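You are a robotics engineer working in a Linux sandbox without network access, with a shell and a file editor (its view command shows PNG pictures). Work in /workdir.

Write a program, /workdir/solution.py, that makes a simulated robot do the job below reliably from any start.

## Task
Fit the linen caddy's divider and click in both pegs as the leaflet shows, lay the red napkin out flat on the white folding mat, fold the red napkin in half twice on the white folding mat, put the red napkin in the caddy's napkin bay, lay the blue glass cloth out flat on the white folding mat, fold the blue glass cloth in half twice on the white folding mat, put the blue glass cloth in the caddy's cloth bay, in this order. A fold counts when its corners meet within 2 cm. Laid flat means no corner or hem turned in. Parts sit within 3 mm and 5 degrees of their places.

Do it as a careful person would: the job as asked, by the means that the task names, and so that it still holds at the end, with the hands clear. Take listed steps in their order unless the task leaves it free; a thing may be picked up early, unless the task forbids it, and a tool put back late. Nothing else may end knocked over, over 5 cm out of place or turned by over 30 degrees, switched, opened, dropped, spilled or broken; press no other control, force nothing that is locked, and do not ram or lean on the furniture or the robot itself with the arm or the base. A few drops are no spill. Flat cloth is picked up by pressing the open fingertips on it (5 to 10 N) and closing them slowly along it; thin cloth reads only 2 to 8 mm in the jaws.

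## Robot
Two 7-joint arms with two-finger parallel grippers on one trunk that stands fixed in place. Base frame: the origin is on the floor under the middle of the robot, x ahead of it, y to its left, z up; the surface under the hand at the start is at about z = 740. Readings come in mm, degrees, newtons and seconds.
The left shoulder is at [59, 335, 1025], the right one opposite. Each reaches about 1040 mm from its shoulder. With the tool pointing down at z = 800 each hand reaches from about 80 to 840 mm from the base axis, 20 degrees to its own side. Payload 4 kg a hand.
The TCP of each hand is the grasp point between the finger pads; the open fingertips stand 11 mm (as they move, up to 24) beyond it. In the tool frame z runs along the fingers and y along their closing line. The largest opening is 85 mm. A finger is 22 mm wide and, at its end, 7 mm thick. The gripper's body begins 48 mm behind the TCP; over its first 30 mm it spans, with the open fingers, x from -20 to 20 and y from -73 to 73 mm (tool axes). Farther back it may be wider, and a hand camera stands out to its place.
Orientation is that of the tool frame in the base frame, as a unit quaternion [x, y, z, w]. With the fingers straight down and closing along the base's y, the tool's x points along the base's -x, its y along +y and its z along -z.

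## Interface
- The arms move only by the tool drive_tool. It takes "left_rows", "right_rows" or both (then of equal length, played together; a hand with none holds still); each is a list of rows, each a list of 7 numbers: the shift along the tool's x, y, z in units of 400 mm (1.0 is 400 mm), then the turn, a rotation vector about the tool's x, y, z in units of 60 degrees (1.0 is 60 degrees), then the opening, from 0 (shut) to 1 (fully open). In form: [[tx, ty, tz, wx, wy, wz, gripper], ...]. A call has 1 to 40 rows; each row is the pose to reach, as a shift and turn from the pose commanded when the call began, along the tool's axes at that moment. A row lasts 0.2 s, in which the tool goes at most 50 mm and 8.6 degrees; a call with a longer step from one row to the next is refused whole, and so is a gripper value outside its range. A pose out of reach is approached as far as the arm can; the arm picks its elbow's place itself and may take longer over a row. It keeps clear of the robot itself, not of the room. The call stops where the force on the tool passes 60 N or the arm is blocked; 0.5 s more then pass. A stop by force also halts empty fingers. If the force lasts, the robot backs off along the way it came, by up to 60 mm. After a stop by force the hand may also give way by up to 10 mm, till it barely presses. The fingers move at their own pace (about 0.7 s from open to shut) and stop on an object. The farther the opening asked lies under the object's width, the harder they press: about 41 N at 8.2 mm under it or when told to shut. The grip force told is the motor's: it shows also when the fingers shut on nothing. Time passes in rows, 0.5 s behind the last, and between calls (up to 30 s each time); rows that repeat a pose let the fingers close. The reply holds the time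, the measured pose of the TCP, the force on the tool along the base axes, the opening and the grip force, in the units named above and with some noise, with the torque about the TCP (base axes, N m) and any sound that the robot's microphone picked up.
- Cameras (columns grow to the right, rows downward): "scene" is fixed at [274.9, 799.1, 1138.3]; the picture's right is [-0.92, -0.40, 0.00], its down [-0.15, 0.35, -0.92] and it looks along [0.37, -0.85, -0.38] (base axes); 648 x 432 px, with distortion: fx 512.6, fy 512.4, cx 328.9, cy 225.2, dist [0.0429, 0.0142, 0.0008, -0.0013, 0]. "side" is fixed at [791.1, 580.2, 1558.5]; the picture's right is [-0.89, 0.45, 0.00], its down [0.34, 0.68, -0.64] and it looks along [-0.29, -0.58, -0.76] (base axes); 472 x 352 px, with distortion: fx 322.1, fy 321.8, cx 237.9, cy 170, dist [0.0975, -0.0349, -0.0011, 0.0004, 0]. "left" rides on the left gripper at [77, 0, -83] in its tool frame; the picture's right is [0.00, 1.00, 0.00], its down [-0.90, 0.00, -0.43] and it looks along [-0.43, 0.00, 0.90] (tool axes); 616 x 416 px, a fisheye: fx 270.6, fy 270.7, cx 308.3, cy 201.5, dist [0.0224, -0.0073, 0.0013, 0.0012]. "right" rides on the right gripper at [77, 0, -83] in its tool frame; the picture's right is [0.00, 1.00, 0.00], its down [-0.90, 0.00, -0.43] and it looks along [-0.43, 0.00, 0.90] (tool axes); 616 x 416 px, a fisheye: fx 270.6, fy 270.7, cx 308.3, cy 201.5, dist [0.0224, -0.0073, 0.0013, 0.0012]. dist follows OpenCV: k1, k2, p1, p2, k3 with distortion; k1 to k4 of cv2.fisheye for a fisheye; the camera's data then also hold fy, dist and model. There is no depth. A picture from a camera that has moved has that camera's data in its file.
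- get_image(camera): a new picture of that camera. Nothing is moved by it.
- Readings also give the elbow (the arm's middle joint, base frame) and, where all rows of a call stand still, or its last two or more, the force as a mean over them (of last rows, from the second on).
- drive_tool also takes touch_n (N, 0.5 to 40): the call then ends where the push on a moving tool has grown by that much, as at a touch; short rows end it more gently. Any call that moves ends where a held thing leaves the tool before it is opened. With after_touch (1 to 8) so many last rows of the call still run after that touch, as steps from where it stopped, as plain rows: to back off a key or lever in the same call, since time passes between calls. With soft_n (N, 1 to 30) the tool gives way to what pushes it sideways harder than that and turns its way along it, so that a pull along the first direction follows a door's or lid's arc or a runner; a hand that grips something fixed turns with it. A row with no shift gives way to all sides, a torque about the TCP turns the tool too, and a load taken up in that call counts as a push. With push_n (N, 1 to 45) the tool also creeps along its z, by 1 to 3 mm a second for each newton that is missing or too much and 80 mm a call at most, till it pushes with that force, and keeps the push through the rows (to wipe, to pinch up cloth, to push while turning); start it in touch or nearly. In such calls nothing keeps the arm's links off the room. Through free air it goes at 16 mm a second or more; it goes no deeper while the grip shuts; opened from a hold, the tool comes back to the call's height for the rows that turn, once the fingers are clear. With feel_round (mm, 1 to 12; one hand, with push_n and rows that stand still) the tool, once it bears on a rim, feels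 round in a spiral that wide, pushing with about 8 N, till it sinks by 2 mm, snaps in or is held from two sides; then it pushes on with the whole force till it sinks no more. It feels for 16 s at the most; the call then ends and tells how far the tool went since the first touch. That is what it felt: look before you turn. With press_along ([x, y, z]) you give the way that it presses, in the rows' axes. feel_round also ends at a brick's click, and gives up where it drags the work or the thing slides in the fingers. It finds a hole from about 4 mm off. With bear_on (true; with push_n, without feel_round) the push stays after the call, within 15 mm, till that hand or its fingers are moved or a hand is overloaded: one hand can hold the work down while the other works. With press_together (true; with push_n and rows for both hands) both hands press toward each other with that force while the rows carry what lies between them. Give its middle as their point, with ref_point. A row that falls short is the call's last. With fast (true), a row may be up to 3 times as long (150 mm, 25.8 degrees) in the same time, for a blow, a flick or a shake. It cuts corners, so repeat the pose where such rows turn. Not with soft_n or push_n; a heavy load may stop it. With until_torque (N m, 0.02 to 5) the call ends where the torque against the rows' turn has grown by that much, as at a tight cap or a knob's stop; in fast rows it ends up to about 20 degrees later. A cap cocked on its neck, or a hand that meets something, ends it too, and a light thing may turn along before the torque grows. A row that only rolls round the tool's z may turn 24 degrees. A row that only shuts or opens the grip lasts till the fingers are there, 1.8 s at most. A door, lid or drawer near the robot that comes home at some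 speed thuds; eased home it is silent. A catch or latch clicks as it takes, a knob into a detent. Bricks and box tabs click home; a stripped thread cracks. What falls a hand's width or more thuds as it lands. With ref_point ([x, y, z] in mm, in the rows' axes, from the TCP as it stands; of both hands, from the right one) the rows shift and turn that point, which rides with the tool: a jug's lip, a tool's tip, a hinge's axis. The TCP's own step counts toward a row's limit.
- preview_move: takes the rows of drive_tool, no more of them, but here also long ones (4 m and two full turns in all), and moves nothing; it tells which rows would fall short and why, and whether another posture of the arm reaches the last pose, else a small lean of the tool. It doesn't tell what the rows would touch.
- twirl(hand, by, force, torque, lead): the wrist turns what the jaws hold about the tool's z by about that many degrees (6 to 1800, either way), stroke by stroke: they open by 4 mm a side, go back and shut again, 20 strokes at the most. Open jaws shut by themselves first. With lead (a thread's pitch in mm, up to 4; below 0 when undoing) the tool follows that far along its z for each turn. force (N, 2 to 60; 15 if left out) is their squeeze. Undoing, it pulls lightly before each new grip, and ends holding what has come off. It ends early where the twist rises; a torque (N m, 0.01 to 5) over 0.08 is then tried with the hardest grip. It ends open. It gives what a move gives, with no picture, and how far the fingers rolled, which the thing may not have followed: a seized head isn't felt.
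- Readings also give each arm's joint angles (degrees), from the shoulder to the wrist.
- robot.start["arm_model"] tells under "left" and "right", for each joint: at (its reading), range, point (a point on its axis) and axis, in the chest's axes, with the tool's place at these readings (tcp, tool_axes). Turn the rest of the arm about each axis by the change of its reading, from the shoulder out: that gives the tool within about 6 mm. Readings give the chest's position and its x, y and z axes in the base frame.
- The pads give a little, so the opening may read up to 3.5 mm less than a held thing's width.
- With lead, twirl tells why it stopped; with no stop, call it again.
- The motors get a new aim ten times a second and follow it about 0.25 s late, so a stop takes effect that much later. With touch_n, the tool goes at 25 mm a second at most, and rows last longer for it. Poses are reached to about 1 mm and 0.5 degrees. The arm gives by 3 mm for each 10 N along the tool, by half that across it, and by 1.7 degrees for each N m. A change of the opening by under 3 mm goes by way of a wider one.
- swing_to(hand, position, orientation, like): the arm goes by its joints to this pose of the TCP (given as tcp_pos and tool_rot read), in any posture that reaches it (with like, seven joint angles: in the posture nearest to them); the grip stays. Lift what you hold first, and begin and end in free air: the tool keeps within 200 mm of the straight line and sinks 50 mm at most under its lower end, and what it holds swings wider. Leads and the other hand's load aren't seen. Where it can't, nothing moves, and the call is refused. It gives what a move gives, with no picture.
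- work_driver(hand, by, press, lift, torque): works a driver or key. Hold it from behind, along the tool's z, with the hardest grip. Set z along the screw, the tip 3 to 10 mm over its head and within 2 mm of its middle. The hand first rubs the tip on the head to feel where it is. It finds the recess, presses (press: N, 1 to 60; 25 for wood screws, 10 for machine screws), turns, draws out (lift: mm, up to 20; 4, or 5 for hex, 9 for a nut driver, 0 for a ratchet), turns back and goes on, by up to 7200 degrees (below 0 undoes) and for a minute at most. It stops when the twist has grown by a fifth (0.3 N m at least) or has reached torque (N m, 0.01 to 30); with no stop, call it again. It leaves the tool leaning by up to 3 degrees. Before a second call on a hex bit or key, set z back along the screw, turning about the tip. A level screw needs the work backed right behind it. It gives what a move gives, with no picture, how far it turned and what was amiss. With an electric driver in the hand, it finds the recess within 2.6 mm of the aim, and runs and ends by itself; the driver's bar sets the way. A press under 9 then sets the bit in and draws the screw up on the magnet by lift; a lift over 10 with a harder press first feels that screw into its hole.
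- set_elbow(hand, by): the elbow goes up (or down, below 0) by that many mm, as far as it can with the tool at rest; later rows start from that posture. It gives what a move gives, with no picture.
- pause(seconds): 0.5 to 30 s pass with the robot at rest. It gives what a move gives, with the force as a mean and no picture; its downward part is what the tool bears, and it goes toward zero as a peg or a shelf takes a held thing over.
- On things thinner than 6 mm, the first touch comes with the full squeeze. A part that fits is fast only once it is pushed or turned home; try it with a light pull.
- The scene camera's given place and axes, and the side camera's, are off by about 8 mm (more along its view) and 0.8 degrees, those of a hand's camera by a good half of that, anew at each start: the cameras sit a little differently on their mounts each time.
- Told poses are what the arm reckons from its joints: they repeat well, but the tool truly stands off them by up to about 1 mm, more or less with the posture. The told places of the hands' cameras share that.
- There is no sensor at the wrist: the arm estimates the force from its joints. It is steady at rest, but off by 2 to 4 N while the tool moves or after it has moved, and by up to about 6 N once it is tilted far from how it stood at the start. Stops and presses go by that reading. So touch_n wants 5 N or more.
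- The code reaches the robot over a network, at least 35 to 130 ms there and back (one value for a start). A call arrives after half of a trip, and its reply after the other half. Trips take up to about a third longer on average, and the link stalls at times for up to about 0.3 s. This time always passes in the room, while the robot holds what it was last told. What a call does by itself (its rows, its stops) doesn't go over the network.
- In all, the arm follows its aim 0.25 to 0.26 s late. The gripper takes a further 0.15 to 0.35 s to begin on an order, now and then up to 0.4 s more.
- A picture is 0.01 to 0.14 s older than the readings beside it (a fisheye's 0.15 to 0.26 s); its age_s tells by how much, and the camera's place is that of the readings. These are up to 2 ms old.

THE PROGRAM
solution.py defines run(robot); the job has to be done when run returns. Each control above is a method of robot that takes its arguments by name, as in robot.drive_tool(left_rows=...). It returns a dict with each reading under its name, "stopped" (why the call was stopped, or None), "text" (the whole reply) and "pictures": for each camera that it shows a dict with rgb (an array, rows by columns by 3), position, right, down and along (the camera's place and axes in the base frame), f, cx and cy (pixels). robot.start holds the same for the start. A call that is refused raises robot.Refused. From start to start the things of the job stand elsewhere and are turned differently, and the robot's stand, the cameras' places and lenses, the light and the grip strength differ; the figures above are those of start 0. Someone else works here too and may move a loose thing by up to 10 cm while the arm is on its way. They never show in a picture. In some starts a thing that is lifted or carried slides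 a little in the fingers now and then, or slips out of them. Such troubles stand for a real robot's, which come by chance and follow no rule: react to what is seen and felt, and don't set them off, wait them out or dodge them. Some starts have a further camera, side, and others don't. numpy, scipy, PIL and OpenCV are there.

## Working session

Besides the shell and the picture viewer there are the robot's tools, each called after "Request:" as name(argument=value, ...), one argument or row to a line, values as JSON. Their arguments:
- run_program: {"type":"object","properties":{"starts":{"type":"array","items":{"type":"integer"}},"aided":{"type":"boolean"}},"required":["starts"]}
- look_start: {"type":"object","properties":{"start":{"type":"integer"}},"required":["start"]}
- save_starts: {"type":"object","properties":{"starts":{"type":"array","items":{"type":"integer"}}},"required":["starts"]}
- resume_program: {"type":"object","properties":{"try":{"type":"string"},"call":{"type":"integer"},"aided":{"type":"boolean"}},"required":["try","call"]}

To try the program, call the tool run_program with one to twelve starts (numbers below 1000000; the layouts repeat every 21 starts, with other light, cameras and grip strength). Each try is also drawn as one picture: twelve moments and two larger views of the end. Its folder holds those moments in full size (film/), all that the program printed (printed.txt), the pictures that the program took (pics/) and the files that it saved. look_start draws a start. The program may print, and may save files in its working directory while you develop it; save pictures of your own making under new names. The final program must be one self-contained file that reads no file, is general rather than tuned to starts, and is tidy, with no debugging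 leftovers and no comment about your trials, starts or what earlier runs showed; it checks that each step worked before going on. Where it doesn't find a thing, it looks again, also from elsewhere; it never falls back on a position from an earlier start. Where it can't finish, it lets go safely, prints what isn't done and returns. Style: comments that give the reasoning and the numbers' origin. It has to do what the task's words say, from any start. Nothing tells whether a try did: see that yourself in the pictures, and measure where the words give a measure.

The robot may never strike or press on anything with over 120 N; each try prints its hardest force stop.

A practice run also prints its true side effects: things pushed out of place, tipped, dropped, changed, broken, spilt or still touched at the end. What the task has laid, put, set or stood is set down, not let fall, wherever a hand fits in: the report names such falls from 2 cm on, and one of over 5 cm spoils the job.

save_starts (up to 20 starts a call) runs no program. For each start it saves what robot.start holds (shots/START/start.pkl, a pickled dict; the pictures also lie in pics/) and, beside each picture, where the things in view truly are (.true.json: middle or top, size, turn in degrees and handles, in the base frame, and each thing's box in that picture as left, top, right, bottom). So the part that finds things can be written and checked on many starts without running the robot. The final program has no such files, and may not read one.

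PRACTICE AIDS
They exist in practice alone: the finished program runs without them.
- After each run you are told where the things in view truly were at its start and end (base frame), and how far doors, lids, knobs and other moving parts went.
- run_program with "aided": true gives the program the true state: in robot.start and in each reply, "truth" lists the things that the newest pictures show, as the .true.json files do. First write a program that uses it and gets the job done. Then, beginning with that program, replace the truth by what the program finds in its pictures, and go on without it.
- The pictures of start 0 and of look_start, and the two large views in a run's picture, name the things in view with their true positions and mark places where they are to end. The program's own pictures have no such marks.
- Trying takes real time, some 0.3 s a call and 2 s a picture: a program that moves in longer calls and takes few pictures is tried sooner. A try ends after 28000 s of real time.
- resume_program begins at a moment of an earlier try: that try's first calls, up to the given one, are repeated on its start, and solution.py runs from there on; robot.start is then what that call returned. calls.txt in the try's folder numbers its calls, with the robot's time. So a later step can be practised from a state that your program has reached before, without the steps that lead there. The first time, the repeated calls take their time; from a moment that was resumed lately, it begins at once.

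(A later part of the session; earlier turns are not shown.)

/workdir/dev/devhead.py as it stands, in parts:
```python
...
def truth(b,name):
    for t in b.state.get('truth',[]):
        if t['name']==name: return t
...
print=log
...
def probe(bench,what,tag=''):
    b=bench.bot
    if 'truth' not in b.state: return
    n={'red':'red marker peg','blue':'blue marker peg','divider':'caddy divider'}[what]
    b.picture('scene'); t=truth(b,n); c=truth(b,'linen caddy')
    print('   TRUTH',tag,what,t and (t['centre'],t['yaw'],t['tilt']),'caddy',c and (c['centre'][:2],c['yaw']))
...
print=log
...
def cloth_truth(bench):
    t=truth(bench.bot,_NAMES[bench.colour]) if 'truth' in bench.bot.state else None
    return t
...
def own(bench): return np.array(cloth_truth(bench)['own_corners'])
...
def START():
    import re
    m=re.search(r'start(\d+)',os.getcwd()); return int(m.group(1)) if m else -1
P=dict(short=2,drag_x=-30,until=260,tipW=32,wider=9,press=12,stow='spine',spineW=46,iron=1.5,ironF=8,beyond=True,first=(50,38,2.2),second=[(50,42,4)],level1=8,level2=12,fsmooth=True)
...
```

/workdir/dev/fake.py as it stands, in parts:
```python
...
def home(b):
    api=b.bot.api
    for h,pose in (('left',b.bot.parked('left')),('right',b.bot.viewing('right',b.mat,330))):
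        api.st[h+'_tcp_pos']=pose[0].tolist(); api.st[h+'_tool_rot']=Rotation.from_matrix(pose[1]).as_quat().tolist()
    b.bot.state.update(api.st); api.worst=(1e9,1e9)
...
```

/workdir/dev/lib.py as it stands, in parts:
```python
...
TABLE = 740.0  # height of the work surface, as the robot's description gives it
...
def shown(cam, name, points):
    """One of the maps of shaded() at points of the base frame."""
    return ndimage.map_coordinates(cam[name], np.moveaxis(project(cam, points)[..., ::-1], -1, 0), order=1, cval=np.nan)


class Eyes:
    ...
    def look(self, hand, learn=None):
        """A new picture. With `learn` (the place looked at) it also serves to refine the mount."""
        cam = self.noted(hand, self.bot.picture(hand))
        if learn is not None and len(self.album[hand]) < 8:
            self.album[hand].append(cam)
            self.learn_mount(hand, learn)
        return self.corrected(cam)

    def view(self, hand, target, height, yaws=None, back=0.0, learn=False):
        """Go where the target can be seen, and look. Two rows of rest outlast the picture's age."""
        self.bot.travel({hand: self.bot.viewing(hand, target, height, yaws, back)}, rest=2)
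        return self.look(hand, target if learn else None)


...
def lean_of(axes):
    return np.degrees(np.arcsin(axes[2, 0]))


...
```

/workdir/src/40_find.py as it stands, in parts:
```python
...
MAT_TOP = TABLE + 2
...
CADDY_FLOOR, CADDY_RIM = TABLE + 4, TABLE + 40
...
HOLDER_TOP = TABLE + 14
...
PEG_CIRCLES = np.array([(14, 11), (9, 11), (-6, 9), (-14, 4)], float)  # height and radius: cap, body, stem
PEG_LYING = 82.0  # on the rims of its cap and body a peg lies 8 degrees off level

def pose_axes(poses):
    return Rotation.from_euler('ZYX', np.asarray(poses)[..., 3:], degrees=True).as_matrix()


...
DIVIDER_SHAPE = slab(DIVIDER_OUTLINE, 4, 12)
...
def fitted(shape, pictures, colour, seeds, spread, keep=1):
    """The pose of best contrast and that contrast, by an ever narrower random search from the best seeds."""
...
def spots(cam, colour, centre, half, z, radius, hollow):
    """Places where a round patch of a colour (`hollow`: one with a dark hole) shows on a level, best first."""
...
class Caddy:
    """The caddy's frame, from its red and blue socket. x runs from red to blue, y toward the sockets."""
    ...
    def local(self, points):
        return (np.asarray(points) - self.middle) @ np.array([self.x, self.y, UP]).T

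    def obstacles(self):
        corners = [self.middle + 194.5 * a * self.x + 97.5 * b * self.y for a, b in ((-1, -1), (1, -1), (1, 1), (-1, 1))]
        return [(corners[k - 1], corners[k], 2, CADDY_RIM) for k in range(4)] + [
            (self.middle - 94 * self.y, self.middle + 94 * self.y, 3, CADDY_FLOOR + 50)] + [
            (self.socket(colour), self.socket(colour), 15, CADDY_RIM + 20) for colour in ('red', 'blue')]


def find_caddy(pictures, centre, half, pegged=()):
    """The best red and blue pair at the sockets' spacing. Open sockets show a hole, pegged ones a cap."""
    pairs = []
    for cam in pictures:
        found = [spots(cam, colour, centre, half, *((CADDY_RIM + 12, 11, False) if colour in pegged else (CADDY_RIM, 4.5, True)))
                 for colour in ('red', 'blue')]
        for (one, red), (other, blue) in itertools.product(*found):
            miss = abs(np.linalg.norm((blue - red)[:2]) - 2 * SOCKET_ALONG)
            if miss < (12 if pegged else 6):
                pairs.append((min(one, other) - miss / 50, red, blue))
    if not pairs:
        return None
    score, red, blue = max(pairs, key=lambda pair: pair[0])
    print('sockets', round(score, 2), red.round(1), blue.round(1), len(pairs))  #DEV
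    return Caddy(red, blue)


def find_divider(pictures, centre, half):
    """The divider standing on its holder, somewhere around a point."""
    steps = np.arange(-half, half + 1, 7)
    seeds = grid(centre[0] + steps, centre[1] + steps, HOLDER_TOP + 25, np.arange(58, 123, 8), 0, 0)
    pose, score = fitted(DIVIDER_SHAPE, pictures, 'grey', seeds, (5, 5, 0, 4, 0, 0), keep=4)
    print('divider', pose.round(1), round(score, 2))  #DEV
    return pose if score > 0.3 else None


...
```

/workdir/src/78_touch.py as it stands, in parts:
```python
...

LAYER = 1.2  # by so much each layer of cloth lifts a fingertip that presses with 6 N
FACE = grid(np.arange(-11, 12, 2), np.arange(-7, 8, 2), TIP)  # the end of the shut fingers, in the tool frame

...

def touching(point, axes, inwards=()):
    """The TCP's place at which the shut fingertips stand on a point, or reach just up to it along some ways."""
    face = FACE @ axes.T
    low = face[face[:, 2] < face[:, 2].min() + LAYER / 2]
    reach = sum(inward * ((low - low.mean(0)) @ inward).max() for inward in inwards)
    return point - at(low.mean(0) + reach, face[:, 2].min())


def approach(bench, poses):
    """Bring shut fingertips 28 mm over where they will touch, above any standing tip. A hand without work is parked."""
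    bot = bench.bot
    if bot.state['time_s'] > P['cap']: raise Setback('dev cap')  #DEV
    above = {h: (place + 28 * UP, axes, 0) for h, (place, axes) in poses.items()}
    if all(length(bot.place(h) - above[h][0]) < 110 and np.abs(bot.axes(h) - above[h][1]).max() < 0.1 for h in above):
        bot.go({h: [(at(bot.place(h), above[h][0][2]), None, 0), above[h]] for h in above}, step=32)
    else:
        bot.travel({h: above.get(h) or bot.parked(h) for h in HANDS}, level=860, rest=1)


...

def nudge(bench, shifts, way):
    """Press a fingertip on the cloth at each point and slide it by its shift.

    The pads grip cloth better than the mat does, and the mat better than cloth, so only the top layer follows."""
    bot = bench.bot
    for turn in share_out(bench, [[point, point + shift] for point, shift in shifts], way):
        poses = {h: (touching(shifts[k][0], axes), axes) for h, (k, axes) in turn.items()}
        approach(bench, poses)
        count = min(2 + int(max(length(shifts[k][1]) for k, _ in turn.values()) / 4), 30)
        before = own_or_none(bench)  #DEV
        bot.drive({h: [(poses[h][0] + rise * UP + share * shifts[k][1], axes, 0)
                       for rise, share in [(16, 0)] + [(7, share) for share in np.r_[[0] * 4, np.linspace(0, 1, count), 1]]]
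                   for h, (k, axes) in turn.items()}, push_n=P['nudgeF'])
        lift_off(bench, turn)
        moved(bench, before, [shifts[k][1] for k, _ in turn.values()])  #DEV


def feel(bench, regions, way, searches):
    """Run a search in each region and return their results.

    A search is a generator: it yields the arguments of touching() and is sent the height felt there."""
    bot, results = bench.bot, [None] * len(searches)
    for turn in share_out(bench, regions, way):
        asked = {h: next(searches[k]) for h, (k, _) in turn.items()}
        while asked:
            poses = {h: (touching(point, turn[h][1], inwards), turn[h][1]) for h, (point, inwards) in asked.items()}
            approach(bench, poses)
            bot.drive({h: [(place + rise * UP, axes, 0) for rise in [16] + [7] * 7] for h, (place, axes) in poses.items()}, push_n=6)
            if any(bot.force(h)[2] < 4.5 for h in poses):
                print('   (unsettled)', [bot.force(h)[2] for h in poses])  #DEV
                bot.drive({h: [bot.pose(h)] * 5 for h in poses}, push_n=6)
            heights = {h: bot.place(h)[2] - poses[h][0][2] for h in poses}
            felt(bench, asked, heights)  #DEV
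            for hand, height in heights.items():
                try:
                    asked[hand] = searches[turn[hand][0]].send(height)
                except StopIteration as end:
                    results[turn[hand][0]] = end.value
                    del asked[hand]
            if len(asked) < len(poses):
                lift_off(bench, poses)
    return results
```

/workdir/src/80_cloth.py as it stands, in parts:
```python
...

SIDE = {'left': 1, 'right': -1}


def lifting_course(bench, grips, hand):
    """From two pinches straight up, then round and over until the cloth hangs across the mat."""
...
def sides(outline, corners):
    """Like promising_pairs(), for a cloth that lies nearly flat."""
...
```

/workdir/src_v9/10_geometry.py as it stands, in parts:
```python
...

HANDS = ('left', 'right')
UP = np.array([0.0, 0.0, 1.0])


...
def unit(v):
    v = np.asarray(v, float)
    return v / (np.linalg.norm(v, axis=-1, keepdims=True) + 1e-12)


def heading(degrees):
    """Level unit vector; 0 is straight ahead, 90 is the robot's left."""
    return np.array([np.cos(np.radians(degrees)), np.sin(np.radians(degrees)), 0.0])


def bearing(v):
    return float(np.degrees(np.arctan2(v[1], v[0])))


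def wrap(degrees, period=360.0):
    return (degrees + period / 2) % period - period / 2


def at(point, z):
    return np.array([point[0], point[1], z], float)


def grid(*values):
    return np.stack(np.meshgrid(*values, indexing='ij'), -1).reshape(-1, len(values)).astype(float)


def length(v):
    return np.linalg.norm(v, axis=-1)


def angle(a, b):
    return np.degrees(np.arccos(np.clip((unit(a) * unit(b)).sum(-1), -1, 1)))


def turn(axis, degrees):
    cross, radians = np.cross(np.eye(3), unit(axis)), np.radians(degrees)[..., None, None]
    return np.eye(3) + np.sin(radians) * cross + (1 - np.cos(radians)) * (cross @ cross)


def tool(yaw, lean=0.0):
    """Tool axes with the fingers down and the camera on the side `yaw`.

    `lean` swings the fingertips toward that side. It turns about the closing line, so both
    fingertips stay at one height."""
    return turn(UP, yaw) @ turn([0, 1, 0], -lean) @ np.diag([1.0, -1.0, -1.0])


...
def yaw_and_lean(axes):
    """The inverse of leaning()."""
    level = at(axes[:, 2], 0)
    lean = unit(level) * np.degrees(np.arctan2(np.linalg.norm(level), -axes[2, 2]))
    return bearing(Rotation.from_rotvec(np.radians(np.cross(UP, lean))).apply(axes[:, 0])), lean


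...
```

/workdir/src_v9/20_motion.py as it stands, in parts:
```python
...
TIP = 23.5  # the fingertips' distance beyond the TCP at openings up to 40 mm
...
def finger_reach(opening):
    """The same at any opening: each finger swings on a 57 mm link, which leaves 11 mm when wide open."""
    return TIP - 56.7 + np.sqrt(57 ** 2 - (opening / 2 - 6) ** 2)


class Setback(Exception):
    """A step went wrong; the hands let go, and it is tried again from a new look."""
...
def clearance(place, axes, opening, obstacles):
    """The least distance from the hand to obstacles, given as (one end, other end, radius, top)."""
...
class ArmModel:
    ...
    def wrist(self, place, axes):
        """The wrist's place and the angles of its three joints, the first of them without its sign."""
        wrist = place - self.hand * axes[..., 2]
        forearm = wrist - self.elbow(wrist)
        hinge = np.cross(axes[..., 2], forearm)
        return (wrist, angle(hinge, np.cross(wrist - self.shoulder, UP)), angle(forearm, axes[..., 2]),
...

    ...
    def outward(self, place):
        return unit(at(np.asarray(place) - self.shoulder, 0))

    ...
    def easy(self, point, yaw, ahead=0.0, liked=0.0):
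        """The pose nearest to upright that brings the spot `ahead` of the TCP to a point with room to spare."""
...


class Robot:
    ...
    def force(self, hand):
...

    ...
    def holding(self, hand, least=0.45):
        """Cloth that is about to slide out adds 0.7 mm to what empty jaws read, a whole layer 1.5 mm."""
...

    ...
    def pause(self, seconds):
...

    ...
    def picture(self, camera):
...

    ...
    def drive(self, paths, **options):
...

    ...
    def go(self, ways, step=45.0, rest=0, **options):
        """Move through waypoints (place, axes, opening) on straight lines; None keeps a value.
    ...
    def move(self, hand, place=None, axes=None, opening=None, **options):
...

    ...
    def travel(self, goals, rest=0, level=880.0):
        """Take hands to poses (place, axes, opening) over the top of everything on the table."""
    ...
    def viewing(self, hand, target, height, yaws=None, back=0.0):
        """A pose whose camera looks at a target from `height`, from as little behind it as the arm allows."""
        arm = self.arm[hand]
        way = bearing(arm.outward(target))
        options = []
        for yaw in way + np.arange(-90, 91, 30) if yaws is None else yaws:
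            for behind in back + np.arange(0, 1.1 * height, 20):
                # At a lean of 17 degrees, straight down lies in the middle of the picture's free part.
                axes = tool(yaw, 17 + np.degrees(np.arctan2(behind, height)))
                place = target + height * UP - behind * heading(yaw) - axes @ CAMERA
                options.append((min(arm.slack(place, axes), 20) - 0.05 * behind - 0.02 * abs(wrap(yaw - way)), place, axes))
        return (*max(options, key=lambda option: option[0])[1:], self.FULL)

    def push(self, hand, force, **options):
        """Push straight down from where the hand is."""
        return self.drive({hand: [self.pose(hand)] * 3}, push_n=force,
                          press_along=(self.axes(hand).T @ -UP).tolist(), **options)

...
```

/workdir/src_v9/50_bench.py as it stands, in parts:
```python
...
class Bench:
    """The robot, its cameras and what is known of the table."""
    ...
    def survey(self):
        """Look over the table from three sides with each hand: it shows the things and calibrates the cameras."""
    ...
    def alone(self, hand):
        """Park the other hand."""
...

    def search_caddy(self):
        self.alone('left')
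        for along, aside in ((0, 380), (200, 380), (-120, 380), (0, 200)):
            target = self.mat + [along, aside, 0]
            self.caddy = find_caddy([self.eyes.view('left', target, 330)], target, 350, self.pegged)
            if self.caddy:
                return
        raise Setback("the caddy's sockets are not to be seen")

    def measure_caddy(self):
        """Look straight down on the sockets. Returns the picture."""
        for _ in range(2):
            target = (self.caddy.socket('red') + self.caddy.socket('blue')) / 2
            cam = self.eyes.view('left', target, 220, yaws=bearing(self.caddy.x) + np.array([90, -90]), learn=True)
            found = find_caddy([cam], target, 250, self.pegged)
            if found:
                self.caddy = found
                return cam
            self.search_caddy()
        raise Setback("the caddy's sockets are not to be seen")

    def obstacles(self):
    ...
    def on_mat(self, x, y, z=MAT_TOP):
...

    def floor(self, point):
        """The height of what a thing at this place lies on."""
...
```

```bash
cd /workdir; cp -r src src_v10; python3 - <<'E'
import re
def sub(f,a,b,n=1):
    s=open(f).read(); assert a in s,(f,a); open(f,'w').write(s.replace(a,b,n))
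# ---- finding
s=open('src/40_find.py').read()
i=s.index('def find_divider'); 
s=s[:i]+'''def find_divider(pictures, centre, half, lies):
    """The divider around a point, in one of several lies (height of its middle, pitch, roll)."""
    steps, seeds, yaws = np.arange(-half, half + 1, 7), [], np.arange(0, 360, 8)
    for z, pitch, roll in lies:
        places = grid(centre[0] + steps, centre[1] + steps, z)
        grey = np.array([shown(cam, 'grey', places) for cam in pictures])
        places = places[np.nansum(grey, 0) > 0.5 * np.maximum(np.isfinite(grey).sum(0), 1)]
        turns = grid(yaws if roll else yaws[:23], pitch, roll)
        seeds += [np.r_[place, angles] for place in places for angles in turns]
    if not seeds:
        return None
    # One picture can't tell a tilt from a shift.
    spread = (5, 5, 0, 4, 0, 0) if len(pictures) == 1 or len(lies) == 1 else (5, 5, 5, 4, 4, 12)
    pose, score = fitted(DIVIDER_SHAPE, pictures, 'grey', seeds, spread, keep=5)
    print('divider', pose.round(1), round(score, 2), len(seeds))  #DEV
    return pose if score > 0.3 else None


def fit_peg(pictures, colour, point, floor):
    """A peg near a point: on its stem, on its cap or on its side. Standing wins a near tie."""
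    fits = [fitted(peg_silhouette, pictures, colour, grid(point[0] + np.arange(-12, 13, 4), point[1] + np.arange(-12, 13, 4),
                                                          floor + height, yaws, pitch, 0), (3, 3, 0, swing, 0, 0), keep)
            for height, pitch, yaws, swing, keep in ((14, 0, 0, 0, 1), (14, 180, 0, 0, 1),
                                                     (9.7, PEG_LYING, np.arange(0, 360, 30), 15, 3))]
    print('  peg', colour, [(f[0][:5].round().tolist(), round(f[1], 2)) for f in fits])  #DEV
    return max(fits, key=lambda fit: fit[1] + 0.03 * (fit[0][4] == 0))


def find_peg(pictures, colour, centre, half, floor, ruled_out):
    """The loose peg of a colour. Print, sockets and cloth don't keep a peg's silhouette from all sides."""
    def crowded(place):
        around = place + np.array([radius * heading(a) for radius in (30, 40) for a in range(0, 360, 15)])
        return np.median([np.mean(shown(cam, colour, around) > 0.5) for cam in pictures
                          if shown(cam, colour, place[None])[0] > 0.5] or [1]) > 0.15

    places = []
    for _, place in sorted((spot for cam in pictures for spot in spots(cam, colour, centre, half, TABLE + 17, 9, False)),
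                           key=lambda spot: -spot[0]):
        if all(length((place - other)[:2]) > 22 for other in places + ruled_out) and not crowded(place):
            places.append(place)
    fits = [fit_peg(pictures, colour, place, floor(place)) for place in places[:4]]
    pose, score = max(fits, key=lambda fit: fit[1], default=(None, 0))
    return pose if score > 0.45 else None
'''
s=s.replace('''    def obstacles(self):
        corners''','''    def shifted(self, shift):
        return Caddy(self.socket('red') + shift, self.socket('blue') + shift)

    def obstacles(self):
        corners''')
s=s.replace('''    return Caddy(red, blue)
''','''    caddy = Caddy(red, blue)
    # A hole shows its place better than a cap on its collar does.
    return caddy.shifted(red - caddy.socket('red')) if list(pegged) == ['blue'] else caddy
''')
s=s.replace("PEG_LYING = 82.0","ON_HOLDER = [(HOLDER_TOP + 25, 0, 0)]\n# Dropped, the divider lies flat, stands in the caddy or leans on a wall with an end or a side.\nANY_LIE = [(MAT_TOP + 2, 0, 90), (CADDY_FLOOR + 25, 0, 0), (TABLE + 25, (-13, 13), 90), (TABLE + 22, 0, (45, 135)), (CADDY_RIM + 2, 0, 90)]\nPEG_LYING = 82.0")
s=s.replace("turns = grid(yaws if roll else yaws[:23], pitch, roll)","turns = grid(yaws[:23] if roll == 0 else yaws, pitch, roll)")
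open('src/40_find.py','w').write(s)
sub('src/20_motion.py',"        return (*max(options, key=lambda option: option[0])[1:], self.FULL)","        return (*max(options, key=lambda option: option[0])[1:], None if self.holding(hand) else self.FULL)")
sub('src/50_bench.py','''    def search_caddy(self):
        self.alone('left')
        for along, aside in ((0, 380), (200, 380), (-120, 380), (0, 200)):
            target = self.mat + [along, aside, 0]
            self.caddy = find_caddy([self.eyes.view('left', target, 330)], target, 350, self.pegged)
            if self.caddy:
                return
        raise Setback("the caddy's sockets are not to be seen")

    def measure_caddy(self):
        """Look straight down on the sockets. Returns the picture."""
        for _ in range(2):
            target = (self.caddy.socket('red') + self.caddy.socket('blue')) / 2
            cam = self.eyes.view('left', target, 220, yaws=bearing(self.caddy.x) + np.array([90, -90]), learn=True)
            found = find_caddy([cam], target, 250, self.pegged)
            if found:
                self.caddy = found
                return cam
            self.search_caddy()
        raise Setback("the caddy's sockets are not to be seen")
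''','''    def search_caddy(self, hand='left'):
        self.alone(hand)
        for along, aside in ((0, 380), (200, 380), (-120, 380), (0, 200)):
            target = self.mat + [along, aside, 0]
            found = find_caddy([self.eyes.view(hand, target, 330)], target, 350, self.pegged)
            if found:
                self.caddy = found
                return
        raise Setback("the caddy's sockets are not to be seen")

    def measure_caddy(self, hand='left'):
        """Look straight down on the sockets. Returns the picture."""
        self.alone(hand)
        for _ in range(2):
            target = (self.caddy.socket('red') + self.caddy.socket('blue')) / 2
            cam = self.eyes.view(hand, target, 220, yaws=bearing(self.caddy.x) + np.array([90, -90]), learn=not self.bot.holding(hand))
            found = find_caddy([cam], target, 250, self.pegged)
            if found:
                self.caddy = found
                caddy_probe(self)  #DEV
                return cam
            self.search_caddy(hand)
        raise Setback("the caddy's sockets are not to be seen")
''')
E
cat > src/79_parts.py <<'E'


# ---------------------------------------------------------------- loose parts

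def set_down(bench):
    """After a setback: put a part that is still held down on the mat, and lift the hands clear."""
    bot = bench.bot
    for hand in sorted(HANDS, key=lambda h: (bot.holding(h), -bot.opening(h))):
        if bot.holding(hand) and not all(bot.holding(h) for h in HANDS):
            bench.alone(hand)
            place, axes = bot.arm[hand].easy(bench.on_mat(0, 0, MAT_TOP + 60), yaw_and_lean(bot.axes(hand))[0], TIP)
            bot.travel({hand: (place, axes, None)})
            bot.move(hand, place - 60 * UP, step=6, touch_n=8)
        if bot.place(hand)[2] < 880 or bot.holding(hand):
            place, axes, opening = bot.place(hand), bot.axes(hand), min(bot.opening(hand) + 14, bot.FULL)
            bot.drive({hand: [(place - back * axes[:, 2], axes, opening) for back in (0, 0, 0, 30, 60)]})


def rake(bench, point):
    """Slide a part that the fingers can't get round away from the walls beside it."""
    paths = point + np.array([heading(a) for a in range(0, 360, 20)])[:, None] * np.arange(6, 55, 8)[:, None]
    room = clearance(paths + TIP * UP, tool(0), 0, bench.obstacles())
    path = paths[np.argmax(np.minimum(room, 25).sum(1))]
    nudge(bench, [(path[0], path[-1] - path[0])], unit(path[-1] - path[0]), 6)


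def press_home(bench, hand, top, force):
    """Press on a part's top with the shut fingertips. Returns by how much it then stands higher than told."""
    bot = bench.bot
    axes = bot.arm[hand].easy(top, yaw_and_lean(bot.axes(hand))[0], TIP)[1]
    place = touching(top, axes)
    bot.go({hand: [(bot.place(hand) + 35 * UP, None, None), (place + 28 * UP, axes, 0), (place + 16 * UP, axes, 0)]}, rest=2)
    bot.move(hand, place - 8 * UP, step=4, touch_n=force)
    excess = (bot.place(hand) - place)[2]
    print('pressed %.1f' % excess)  #DEV
    bot.move(hand, place + 40 * UP)
    return excess


# ---------------------------------------------------------------- divider

def arch_grip(middle, plate, lean):
    """The hand's pose on the divider's arch. The fingers reach 20 mm down, to 5 mm over its middle."""
    axes = plate @ tool(0, lean)
    return middle + 5 * plate[:, 2] - TIP * axes[:, 2], axes


def in_slot(caddy, rise=0):
    """The seated divider's middle and axes."""
    return caddy.middle + (25 + rise) * UP, np.array([caddy.y, -caddy.x, UP]).T


def slot_slack(bench, hand, lean):
    return min(bench.bot.arm[hand].slack(*arch_grip(*in_slot(bench.caddy, rise), lean)) for rise in (0, 55))


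def from_two_sides(bench, hand, point, height, back):
    bench.alone(hand)
    way = bearing(bench.bot.arm[hand].outward(point))
    return [bench.eyes.view(hand, point, height, yaws=way + side * np.array([35, 20, 50, 80]), back=back) for side in (1, -1)]


def nearer_hand(point):
    return 'left' if point[1] > 0 else 'right'


def locate_divider(bench):
    """The divider's pose on its holder, from close by; None if it doesn't stand there."""
    rough = find_divider(bench.overview, bench.on_mat(230, 0), 160, ON_HOLDER)
    target, way = (bench.on_mat(230, 0), bearing(bench.mat_axes[:, 0])) if rough is None else (rough[:3], rough[3] - 90)
    bench.alone('right')
    pose = find_divider([bench.eyes.view('right', target, 190, yaws=[way], back=120, learn=True)], target, 150, ON_HOLDER)
    if pose is not None:
        along, behind = heading(pose[3]), heading(pose[3] - 90)
        bench.holder = [(pose[:3] - 17 * behind - 75 * along, pose[:3] - 17 * behind + 75 * along, 35, HOLDER_TOP),
                        (pose[:3] - 78 * along, pose[:3] + 78 * along, 12, HOLDER_TOP + 14)]
    return pose


def seek_divider(bench, around):
    """The pose of a divider that has been dropped near a point, or has slid on from there."""
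    for target in [at(around, MAT_TOP), bench.caddy.middle, bench.mat, bench.on_mat(280, 120), bench.on_mat(250, -150)]:
        pose = find_divider(from_two_sides(bench, nearer_hand(target), target, 280, 60), target, 200, ANY_LIE)
        if pose is not None:
            pose, score = fitted(DIVIDER_SHAPE, from_two_sides(bench, nearer_hand(pose), pose[:3], 190, 70), 'grey', [pose], (3, 3, 3, 2, 2, 6))
            print('divider close', pose.round(1), round(score, 2))  #DEV
            if score > 0.3:
                return pose
    raise Setback('the divider is not to be seen')


def take_standing(bench, pose):
    """Grip the upright divider by its arch. Returns the hand and its lean along the plate."""
    bot = bench.bot

    def hand_at(yaw, lean, pitch):
        return arch_grip(pose[:3], turn(heading(yaw), -pitch) @ turn(UP, yaw), lean)

    def merit(hand, yaw, lean, pitch):
        place, axes = hand_at(yaw, lean, pitch)
        slack = min(slot_slack(bench, hand, lean), *(bot.arm[hand].slack(place + rise * UP, axes) for rise in (0, 55)))
        return min(slack, 5) - 0.02 * abs(lean - 15) - 0.6 * pitch - (hand == 'left')

    # Leaning along the plate is free. Pitching rocks the holder, so it is only for a far-off divider.
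    hand, yaw, lean, pitch = max(itertools.product(HANDS, [wrap(pose[3] - 90, 180) + 90], range(0, 46, 5), range(0, 13, 2)), key=lambda option: merit(*option))
    print('divider', hand, 'lean', lean, 'pitch', pitch)  #DEV
    place, axes = hand_at(yaw, lean, pitch)
    bench.alone(hand)
    bot.travel({hand: (place + 45 * UP, axes, 30)}, rest=2)
    # Seen edge on, a divider that has been moved meanwhile leaves bare table.
    found, score = fitted(DIVIDER_SHAPE, [bench.eyes.look(hand)], 'grey', [pose], (3, 0, 0, 1, 0, 0))
    print('hover', found.round(1), round(score, 2))  #DEV
    if score < 0.2:
        raise Setback('the divider is not where it was')
    bot.go({hand: [(place, axes, 30)] * 2 + [(place, axes, 0)]}, step=25, rest=3)
    if not 2 < bot.opening(hand) < 7:
        raise Setback('the fingers missed the divider')
    bot.move(hand, place + 40 * UP, step=12)
    return hand, lean


def take_lying(bench, pose):
    """Pick the divider up across its width and hand it over, arch up. Returns like take_standing()."""
    bot, options = bench.bot, []
    for giver, facing, lean in itertools.product(HANDS, (0, 180), range(-20, 21, 10)):
        # Held out with its length ahead and rolled by 45 degrees, it offers each hand an easy way in.
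        plate, held = pose_axes(pose), turn([1, 0, 0], 45 * SIDE[giver])
        plate = plate @ turn(UP, 180 * (plate[2, 1] * SIDE[giver] < 0))
        axes = turn([1, 0, 0], -90 * SIDE[giver]) @ tool(facing, lean)
        # It is gripped 52 mm off its middle, which leaves the arch free. There it is 48 mm wide.
        place = np.array([52, 0, -1.0]) - (finger_reach(48) - 1.5) * axes[:, 2] + 11 * abs(axes[1, 0]) * np.array([0, SIDE[giver], 0])
        first, last = (pose[:3] + plate @ place, plate @ axes), (HANDOVER + held @ place, held @ axes)
        slack = min(bot.arm[giver].slack(*each) for each in (first, (first[0] + 60 * UP, first[1]), last))
        room = clearance(*first, 62, bench.obstacles())
        options.append((min(slack, 10) + 5 * min(room - 1, 0) - 0.2 * abs(lean), min(slack, room), giver, first, last, held))
    _, room, giver, (place, axes), last, held = max(options, key=lambda option: option[0])
    print('lying: giver', giver, 'room %.0f' % room, 'tilt %.0f' % angle(axes[:, 2], -UP))  #DEV
    if room < 0 or abs(axes[2, 1]) > 0.35:
        rake(bench, pose[:3] + 40 * pose_axes(pose)[:, 0])
        raise Setback('the fingers could not get round the divider')
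    taker = HANDS[giver == 'left']
    bench.alone(giver)
    bot.travel({giver: (place + 50 * UP, axes, 62)})
    bot.move(giver, place + 5 * UP, step=20, rest=1)
    # Only the fingers' last 3 mm get hold of a plate that lies flat, so they feel for the table.
    if pose[2] < bench.floor(pose[:3]) + 6:
        bot.move(giver, place - 8 * UP, step=3, touch_n=6)
        place = bot.place(giver) + 2.5 * UP
    bot.go({giver: [(place, axes, 62), (place, axes, 0)]}, rest=3)
    print('across', bot.opening(giver), (bot.place(giver) - pose[:3]).round(1))  #DEV
    if not 40 < bot.opening(giver) < 53:
        raise Setback('the fingers missed the divider')
    bot.move(giver, place + 50 * UP, step=15)
    bot.travel({giver: (*last, None)}, level=HANDOVER[2])
    lean = max(range(0, 46, 5), key=lambda lean: min(slot_slack(bench, taker, lean), 5) - 0.02 * abs(lean - 15))
    place, axes = arch_grip(HANDOVER, held, lean)
    bot.travel({taker: (place + 70 * held[:, 2], axes, 24)}, level=HANDOVER[2])
    bot.go({taker: [(place, axes, 24), (place, axes, 0)]}, step=15, rest=3)
    print('handover', bot.opening(taker), bot.force(taker))  #DEV
    if not 2 < bot.opening(taker) < 7:
        raise Setback('the second hand missed the divider')
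    bot.drive({giver: [(last[0] - back * last[1][:, 2], last[1], 66) for back in (0, 0, 0, 0, 20, 50, 90)]})
    bench.alone(taker)
    return taker, lean


def insert_divider(bench, hand, lean):
    """Lower the held divider into the slot and press it home."""
    bot = bench.bot

    def hand_at(rise):
        return arch_grip(*in_slot(bench.caddy, rise), lean)

    for radius in (4, 4, 7):
        # The rim is 36 mm over the floor; 30 mm more clear it even if the plate has turned in the fingers.
        bot.travel({hand: (*hand_at(66), None)}, rest=2, level=890)
        dev_drop(bench, hand, 'divider')  #DEV
        seen = find_caddy([bench.eyes.look(hand, learn=bench.caddy.middle)], bench.caddy.middle, 300)
        shift = None if seen is None else bench.caddy.local(seen.middle)
        print('slot shift', shift)  #DEV
        if seen is None or length(shift) > 8:
            bench.measure_caddy(hand)
            bot.travel({hand: (*hand_at(66), None)}, level=890)
        else:
            # This hand's own view is the better one across the slot, the view from above along it.
            bench.caddy = seen.shifted(-0.7 * shift[1] * seen.y)
        seat, axes = hand_at(0)
        bot.move(hand, seat + 48 * UP, axes, step=20, rest=1)
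        bot.move(hand, seat - 4 * UP, step=5, touch_n=10)
        print('divider down to', (bot.place(hand) - seat).round(1), bot.state[hand + '_wrist_torque'])  #DEV
        # A plate that has slid down in the fingers leaves the hand a little high, one on the rim 36 mm.
        if bot.place(hand)[2] > seat[2] + 14:
            bot.push(hand, 12, feel_round=radius)
            print('divider felt to', (bot.place(hand) - seat).round(1), bot.state['stopped'])  #DEV
        if bot.place(hand)[2] <= seat[2] + 14:
            bot.move(hand, opening=25, rest=1)
            return press_home(bench, hand, at(bench.caddy.middle, CADDY_FLOOR + 50), 14)
    raise Setback("the divider won't go into its slot")


def divider_seated(bench):
    """Whether it shows in the slot, from above and from the side."""
    pictures = [bench.measure_caddy(), bench.eyes.view('left', in_slot(bench.caddy)[0], 200, yaws=bearing(bench.caddy.x) + np.array([0, 30, -30]), back=90)]
    seat = np.r_[in_slot(bench.caddy)[0], bearing(bench.caddy.y), 0, 0]
    pose, score = fitted(DIVIDER_SHAPE, pictures, 'grey', [seat], (3, 0, 0, 2, 0, 0))
    print('seated?', (pose - seat).round(1), round(score, 2))  #DEV
    return score > 0.2 and length((pose - seat)[:3]) < 3.2 and abs(pose[3] - seat[3]) < 3


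def fit_divider(bench):
    bench.measure_caddy()
    around = None
    for _ in range(7):
        try:
            pose = locate_divider(bench) if around is None else None
            if pose is None:
                pose = seek_divider(bench, bench.on_mat(230, 0) if around is None else around)
            probe(bench, 'divider', 'found')  #DEV
            hand, lean = (take_standing if pose_axes(pose)[2, 2] > 0.95 else take_lying)(bench, pose)
            around = bench.caddy.middle
            if abs(insert_divider(bench, hand, lean)) < 3 and divider_seated(bench):
                probe(bench, 'divider', 'done')  #DEV
                return
        except Setback as trouble:
            print('Fitting the divider: %s.' % trouble)
            if around is not None:
                around = min((bench.bot.tips(h) for h in HANDS), key=lambda tips: tips[2])
            set_down(bench)
            bench.measure_caddy()
    raise Setback("the divider isn't in its slot")


# ---------------------------------------------------------------- pegs

def peg_grip(bench, pose, goal, point):
    """The best grip that takes a peg from one pose to another, `point` mm up its axis.

    Returns the least room that it leaves, the hand, and the hand's first and last pose."""
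    start, end = pose_axes(pose), pose_axes(goal)
    # The fingers close across the peg's axis, so a turn about the closing line stands it up.
    yaws = np.arange(0, 360, 15) if pose[4] != PEG_LYING else pose[3] + np.arange(0, 360, 180 if point else 90)
    yaws, leans, shifts = grid(yaws, np.arange(-45, 56, 5), (0, -5, 5)).T
    axes = tool(yaws, leans)
    # The peg sits 10 mm up the pads, unless that would put a finger's corner into the table.
    tips = pose[:3] + point * start[:, 2] + 10.5 * axes[..., 2] + shifts[:, None] * axes[..., 0]
    tips[:, 2] = np.maximum(tips[:, 2], bench.floor(pose[:3]) + 2 + 11 * np.abs(axes[:, 2, 0]))
    places = tips - TIP * axes[..., 2]
    turns = (turn(end[:, 2], np.arange(0, 360, 15)) @ end @ start.T)[:, None]
    ends, lasts = goal[:3] + (turns @ (places - pose[:3])[..., None])[..., 0], turns @ axes
    room = np.minimum(clearance(places, axes, PEG_OPENING, bench.obstacles()) - 1,
                      np.where((np.abs(lasts[..., 2, 1]) < 0.15) & (lasts[..., 2, 2] < -0.57), 5, -100))
    options = []
    for hand, arm in bench.bot.arm.items():
        merit, least = 3 * room - 0.5 * np.abs(shifts), room
        for place, rot in ((places, axes), (ends, lasts)):
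            slack = np.minimum(arm.slack(place, rot), arm.slack(place + 55 * UP, rot))
            lean = np.degrees(np.arcsin(rot[..., 2, 0]))
            merit = merit + (np.minimum(slack, 20) - 0.03 * np.abs(arm.wrist(place, rot)[3]) - 0.05 * np.abs(lean - 15)
                             - 0.3 * np.maximum(np.abs(lean - 5) - 35, 0))
            least = np.minimum(least, slack)
        merit = merit + 10 * np.minimum(least, 0)
        spin, k = np.unravel_index(merit.argmax(), merit.shape)
        options.append((merit[spin, k], least[spin, k], hand, (places[k], axes[k]), (ends[spin, k], lasts[spin, k])))
    return max(options, key=lambda option: option[0])[1:]


def locate_peg(bench, colour, around, ruled_out):
    """The peg's pose from close by. It is sought around a point first, or in the first pictures of the table."""
    ruled_out = ruled_out + [bench.caddy.socket(colour)]
    places = [around] + [bench.on_mat(x, y) for x, y in ((30, 300), (0, 0), (250, 120), (220, -150), (40, 520), (-50, -250))]
    for target in places:
        if target is None:
            pose = find_peg(bench.overview, colour, bench.on_mat(100, 50), 450, bench.floor, ruled_out)
        else:
            pose = find_peg(from_two_sides(bench, nearer_hand(target), at(target, MAT_TOP), 290, 20), colour, target, 260, bench.floor, ruled_out)
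        if pose is not None:
            pose = find_peg(from_two_sides(bench, nearer_hand(pose), pose[:3], 190, 70), colour, pose, 130, bench.floor, ruled_out)
        if pose is not None:
            return pose
    return None


def take_peg(bench, colour, pose, hand, place, axes):
    bot = bench.bot
    bench.alone(hand)
    bot.travel({hand: (place + 45 * UP, axes, PEG_OPENING)}, rest=2)
    found, score = fitted(peg_silhouette, [bench.eyes.look(hand)], colour, [pose], (3, 3, 0, 0, 0, 0))
    print('  hover', (found - pose).round(1), round(score, 2))  #DEV
    if score < 0.25 or length((found - pose)[:2]) > 7:
        raise Setback('the %s peg is not where it was' % colour)
    bot.go({hand: [(place, axes, PEG_OPENING)] * 2 + [(place, axes, 0)]}, step=25, rest=3)
    if not 13 < bot.opening(hand) < 31:
        raise Setback('the fingers missed the %s peg' % colour)
    bot.move(hand, at(place, CADDY_RIM + 75), step=30)


def insert_peg(bench, colour, hand, offset, axes):
    """Feel the held peg into its socket. `offset` leads from the socket to the hand's last place."""
    bot = bench.bot
    for radius in (5, 8, 11):
        # 45 mm over its seat the stem clears the divider and the other peg, and the socket shows below it.
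        socket = bench.caddy.socket(colour)
        bot.travel({hand: (socket + offset + 45 * UP, axes, None)}, rest=2, level=860)
        dev_drop(bench, hand, colour)  #DEV
        shifts = [place - socket for _, place in spots(bench.eyes.look(hand), colour, socket, 40, CADDY_RIM, 4.5, True)]
        shift = min(shifts, key=length, default=None)
        print('  socket shift', shift)  #DEV
        if shift is None or length(shift) > 6:
            bench.measure_caddy(hand)
            socket = bench.caddy.socket(colour)
            bot.travel({hand: (socket + offset + 45 * UP, axes, None)}, level=860)
        else:
            socket = socket + shift / 2
        bot.move(hand, socket + offset + 16 * UP, step=20, rest=1)
        probe(bench, colour, 'above')  #DEV
        reply = bot.push(hand, 20, feel_round=radius)
        print('peg', (bot.place(hand) - socket - offset).round(1), reply.get('heard'), reply['stopped'])  #DEV
        if not bot.holding(hand):
            raise Setback('it slid from the fingers')
        if 'snap' in str(reply.get('heard')) or (bot.place(hand) - socket - offset)[2] < 1.5:
            bot.move(hand, opening=PEG_OPENING, rest=1)
            return
    raise Setback("the %s peg won't go into its socket" % colour)


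def peg_seated(bench, colour, hand):
    """Press on the cap, which also sets a tilted peg square."""
    top = at(bench.caddy.socket(colour), CADDY_RIM + 20)
    excess = press_home(bench, hand, top, 18)
    return abs(press_home(bench, hand, top, 32) if excess > 2.5 else excess) <= 2.5


def fit_peg_home(bench, colour):
    bot, around, ruled_out, missed = bench.bot, None, [], []
    for _ in range(9):
        pose = locate_peg(bench, colour, around, ruled_out)
        try:
            if pose is None:
                # Nowhere to be seen, it may have dropped into its socket.
                bench.alone('left')
                bot.travel({'left': (*bot.arm['left'].easy(bench.caddy.socket(colour) + 60 * UP, 0, TIP), 0)})
                if peg_seated(bench, colour, 'left'):
                    return bench.pegged.append(colour)
                break
            print('PEG', colour, pose.round(1)); probe(bench, colour, 'found')  #DEV
            around, socket = pose[:3], bench.caddy.socket(colour)
            room, hand, first, last = peg_grip(bench, pose, np.r_[socket + 6 * UP, 0, 0, 0], 11.5)
            print('  direct', hand, 'room %.0f' % room, 'lean %.0f to %.0f' % (lean_of(first[1]), lean_of(last[1])))  #DEV
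            if room >= 0:
                take_peg(bench, colour, pose, hand, *first)
                insert_peg(bench, colour, hand, last[0] - socket, last[1])
                around = socket
                if peg_seated(bench, colour, hand):
                    probe(bench, colour, 'done')  #DEV
                    return bench.pegged.append(colour)
                continue
            # No single grip will do, so it goes to the mat first, with its cap toward the left shoulder if it lies.
            goal = np.r_[bench.on_mat(-20, 60, MAT_TOP + 14), bearing(-bot.arm['left'].outward(bench.mat)), 0, 0]
            goal[[2, 4]] += (-4.3, PEG_LYING) if pose[4] else 0
            room, hand, first, last = peg_grip(bench, pose, goal, 0)
            print('  relay', hand, 'room %.0f' % room, 'lean %.0f to %.0f' % (lean_of(first[1]), lean_of(last[1])))  #DEV
            if room < 0:
                rake(bench, pose[:3] + (10 if pose[4] == PEG_LYING else 14) * UP)
                continue
            take_peg(bench, colour, pose, hand, *first)
            bot.travel({hand: (last[0] + 18 * UP, last[1], None)})
            bot.move(hand, last[0], step=5, touch_n=6)
            bot.go({hand: [(None, None, PEG_OPENING)] * 3 + [(last[0] + 50 * UP, None, None)]})
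            around = goal[:3]
        except Setback as trouble:
            print('Fitting the %s peg: %s.' % (colour, trouble))
            # What escapes the fingers twice at one place is not the peg.
            ruled_out += [point for point in missed if length(point - around) < 3 and 'slid' not in str(trouble)]
            missed.append(around)
            around = min((bot.tips(h) for h in HANDS), key=lambda tips: tips[2])
            set_down(bench)
            bench.measure_caddy()
    raise Setback("the %s peg isn't in its socket" % colour)
E
rm src/60_parts.py
python3 - <<'E'
def sub(f,a,b,n=1):
    s=open(f).read(); assert a in s,(f,a); open(f,'w').write(s.replace(a,b,n))
sub('/workdir/src/79_parts.py','''# ---------------------------------------------------------------- loose parts
''','''# ---------------------------------------------------------------- loose parts

HANDOVER = np.array([540.0, 0, 900])
PEG_OPENING = 38.0  # 8 mm to spare on each side of a cap

''')
sub('/workdir/src/80_cloth.py',"SIDE = {'left': 1, 'right': -1}\n\n\n","")
sub('/workdir/src/10_geometry.py',"HANDS = ('left', 'right')\n","HANDS = ('left', 'right')\nSIDE = {'left': 1, 'right': -1}\n")
s=open('/workdir/src/78_touch.py').read()
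s=s[:s.index('def feel(')].rstrip()+'\n'
s=s.replace("def nudge(bench, shifts, way):","def nudge(bench, shifts, way, force):").replace("push_n=P['nudgeF']","push_n=force")
s=s.replace("LAYER = 1.2  # by so much each layer of cloth lifts a fingertip that presses with 6 N\n","LAYER = 1.2  # the thickness of cloth under a fingertip\n")
s=s.replace("    if bot.state['time_s'] > P['cap']: raise Setback('dev cap')  #DEV\n","")
s=s.replace('''def touching(point, axes, inwards=()):
    """The TCP's place at which the shut fingertips stand on a point, or reach just up to it along some ways."""
    face = FACE @ axes.T
    low = face[face[:, 2] < face[:, 2].min() + LAYER / 2]
    reach = sum(inward * ((low - low.mean(0)) @ inward).max() for inward in inwards)
    return point - at(low.mean(0) + reach, face[:, 2].min())
''','''def touching(point, axes):
    """The TCP's place at which the shut fingertips stand on a point. Leaning, they touch with one edge."""
    face = FACE @ axes.T
    return point - at(face[face[:, 2] < face[:, 2].min() + LAYER / 2].mean(0), face[:, 2].min())
''')
open('/workdir/src/78_touch.py','w').write(s)
E
cat >> dev/devhead.py <<'E'
def caddy_probe(bench):
    c=truth(bench.bot,'linen caddy')
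    if c:
        print('   caddy seen', (bench.caddy.middle+0*bench.caddy.y)[:2].round(1), '%.1f'%bearing(bench.caddy.x), 'true', c['centre'][:2], c['yaw'], bench.pegged)
DROPS=[]
def dev_drop(bench,hand,what):
    for d in DROPS:
        if d[0]==what:
            DROPS.remove(d); b=bench.bot; print('DEV DROP',d)
            b.move(hand,b.place(hand)+np.array(d[1],float), turn(UP,d[2])@b.axes(hand)); b.drive({hand:[(b.place(hand)+[k*8,0,k*3],b.axes(hand),40) for k in range(5)]}); b.pause(1)
            raise Setback('it slid from the fingers')
def own_or_none(bench): return own(bench) if getattr(bench,'colour',None) and cloth_truth(bench) else None
E
cat > dev/e70.py <<'E'
import traceback
def run(robot):
    k=START()//21; rng=np.random.default_rng(START())
    if k%3==1: DROPS.append(('divider',[rng.uniform(-20,140),rng.uniform(-280,0),15],rng.uniform(-30,30)))
    if k%3==2: DROPS.append(('blue',[rng.uniform(-120,0),rng.uniform(-250,-20),10],0)); DROPS.append(('red',[rng.uniform(-20,80),rng.uniform(-150,0),10],0))
    bench=Bench(robot)
    try:
        bench.survey(); print('T survey',bench.bot.state['time_s'])
        fit_divider(bench); print('T divider',bench.bot.state['time_s'])
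        for c in ('blue','red'): fit_peg_home(bench,c); print('T',c,bench.bot.state['time_s'])
        bench.measure_caddy(); print('ALLDONE cpu %.0f'%time.process_time())
    except Setback as e: print('SETBACK', e)
    except Exception: print(traceback.format_exc())
E
dev/mk.sh dev/e70.py; cat dev/fake.py | head -70
```

```text
"""A kinematic stand-in for the robot: checks that the planning code runs, and the poses' slack."""
import sys,pickle; sys.path.insert(0,'/workdir/dev')
import numpy as np, lib
from lib import *
from truths import truth as true_things
print=lib.print=lib._print
VERB=[True]
class Api:
    Refused=KeyError
    def __init__(s,start):
        s.start=pickle.load(open('/workdir/shots/%d/start.pkl'%start,'rb')); s.st=dict(s.start); s.worst=(1e9,1e9); s.bot=None
    def drive_tool(s,left_rows=None,right_rows=None,**k):
        P={}
        for h,rows in (('left',left_rows),('right',right_rows)):
            p,R=np.array(s.st[h+'_tcp_pos']),Rotation.from_quat(s.st[h+'_tool_rot']).as_matrix()
            if rows is None: P[h]=[(p,R)]*40; continue
            P[h]=[(p+R@np.array(r[:3])*400,R@Rotation.from_rotvec(np.radians(np.array(r[3:6])*60)).as_matrix()) for r in rows]
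            s.st[h+'_tcp_pos']=P[h][-1][0].tolist(); s.st[h+'_tool_rot']=Rotation.from_matrix(P[h][-1][1]).as_quat().tolist(); s.st[h+'_opening']=max(rows[-1][6]*85,2)
        sl=min(s.bot.arm[h].slack(*q) for h in P for q in P[h]); g=min(s.bot.gap(a,b) for a,b in zip(P['left'],P['right']))
        if sl<-10 and VERB[0]:
            import traceback
            h,k=min(((h,k) for h in P for k in range(len(P[h]))),key=lambda a:s.bot.arm[a[0]].slack(*P[a[0]][a[1]]))
            y,l=yaw_and_lean(P[h][k][1]); print('   slack',round(sl),h,k,len(P[h]),P[h][k][0].round(),round(y),l[:2].round(),[f.name+':%d'%f.lineno for f in traceback.extract_stack()[-5:-2]],s.bot.arm[h].posture(*P[h][k]).round())
        s.worst=(min(s.worst[0],sl),min(s.worst[1],g)); s.st['time_s']+=0.5+0.2*len(left_rows or right_rows)
        return dict(s.st,stopped=None)
    def preview_move(s,**k): return dict(text='every row is in reach')
    def pause(s,seconds): return dict(s.st,stopped=None)
def fake(start):
    api=Api(start); b=Bench(api); api.bot=b.bot; t=true_things(start)
    b.mat=np.array(t['white folding mat']['top']); b.mat_axes=np.eye(3)
    b.caddy=Caddy(b.mat+[-61,399.2,38],b.mat+[139,399.2,38]); h=b.mat+[207,0,0]
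    b.holder=[(h-[0,75,0],h+[0,75,0],35,HOLDER_TOP)]; b.colour='red'
    b.bot.raise_elbows=lambda hands:False; b.bot.wound=lambda h:False; home(b); return b,api
def home(b):
    api=b.bot.api
    for h,pose in (('left',b.bot.parked('left')),('right',b.bot.viewing('right',b.mat,330))):
        api.st[h+'_tcp_pos']=pose[0].tolist(); api.st[h+'_tool_rot']=Rotation.from_matrix(pose[1]).as_quat().tolist()
    b.bot.state.update(api.st); api.worst=(1e9,1e9)
def rect(b,x0,x1,y0,y1):
    c=[b.on_mat(*p,744) for p in ((x0,y0),(x1,y0),(x1,y1),(x0,y1))]
    return Outline(np.concatenate([np.linspace(c[k-1],c[k],100,endpoint=False) for k in range(4)]),True)

lib.mark=lambda *a:print('MOVE',a[1])
lib.stretch=lambda b,l:length(b.bot.tips('left')-b.bot.tips('right'))
```

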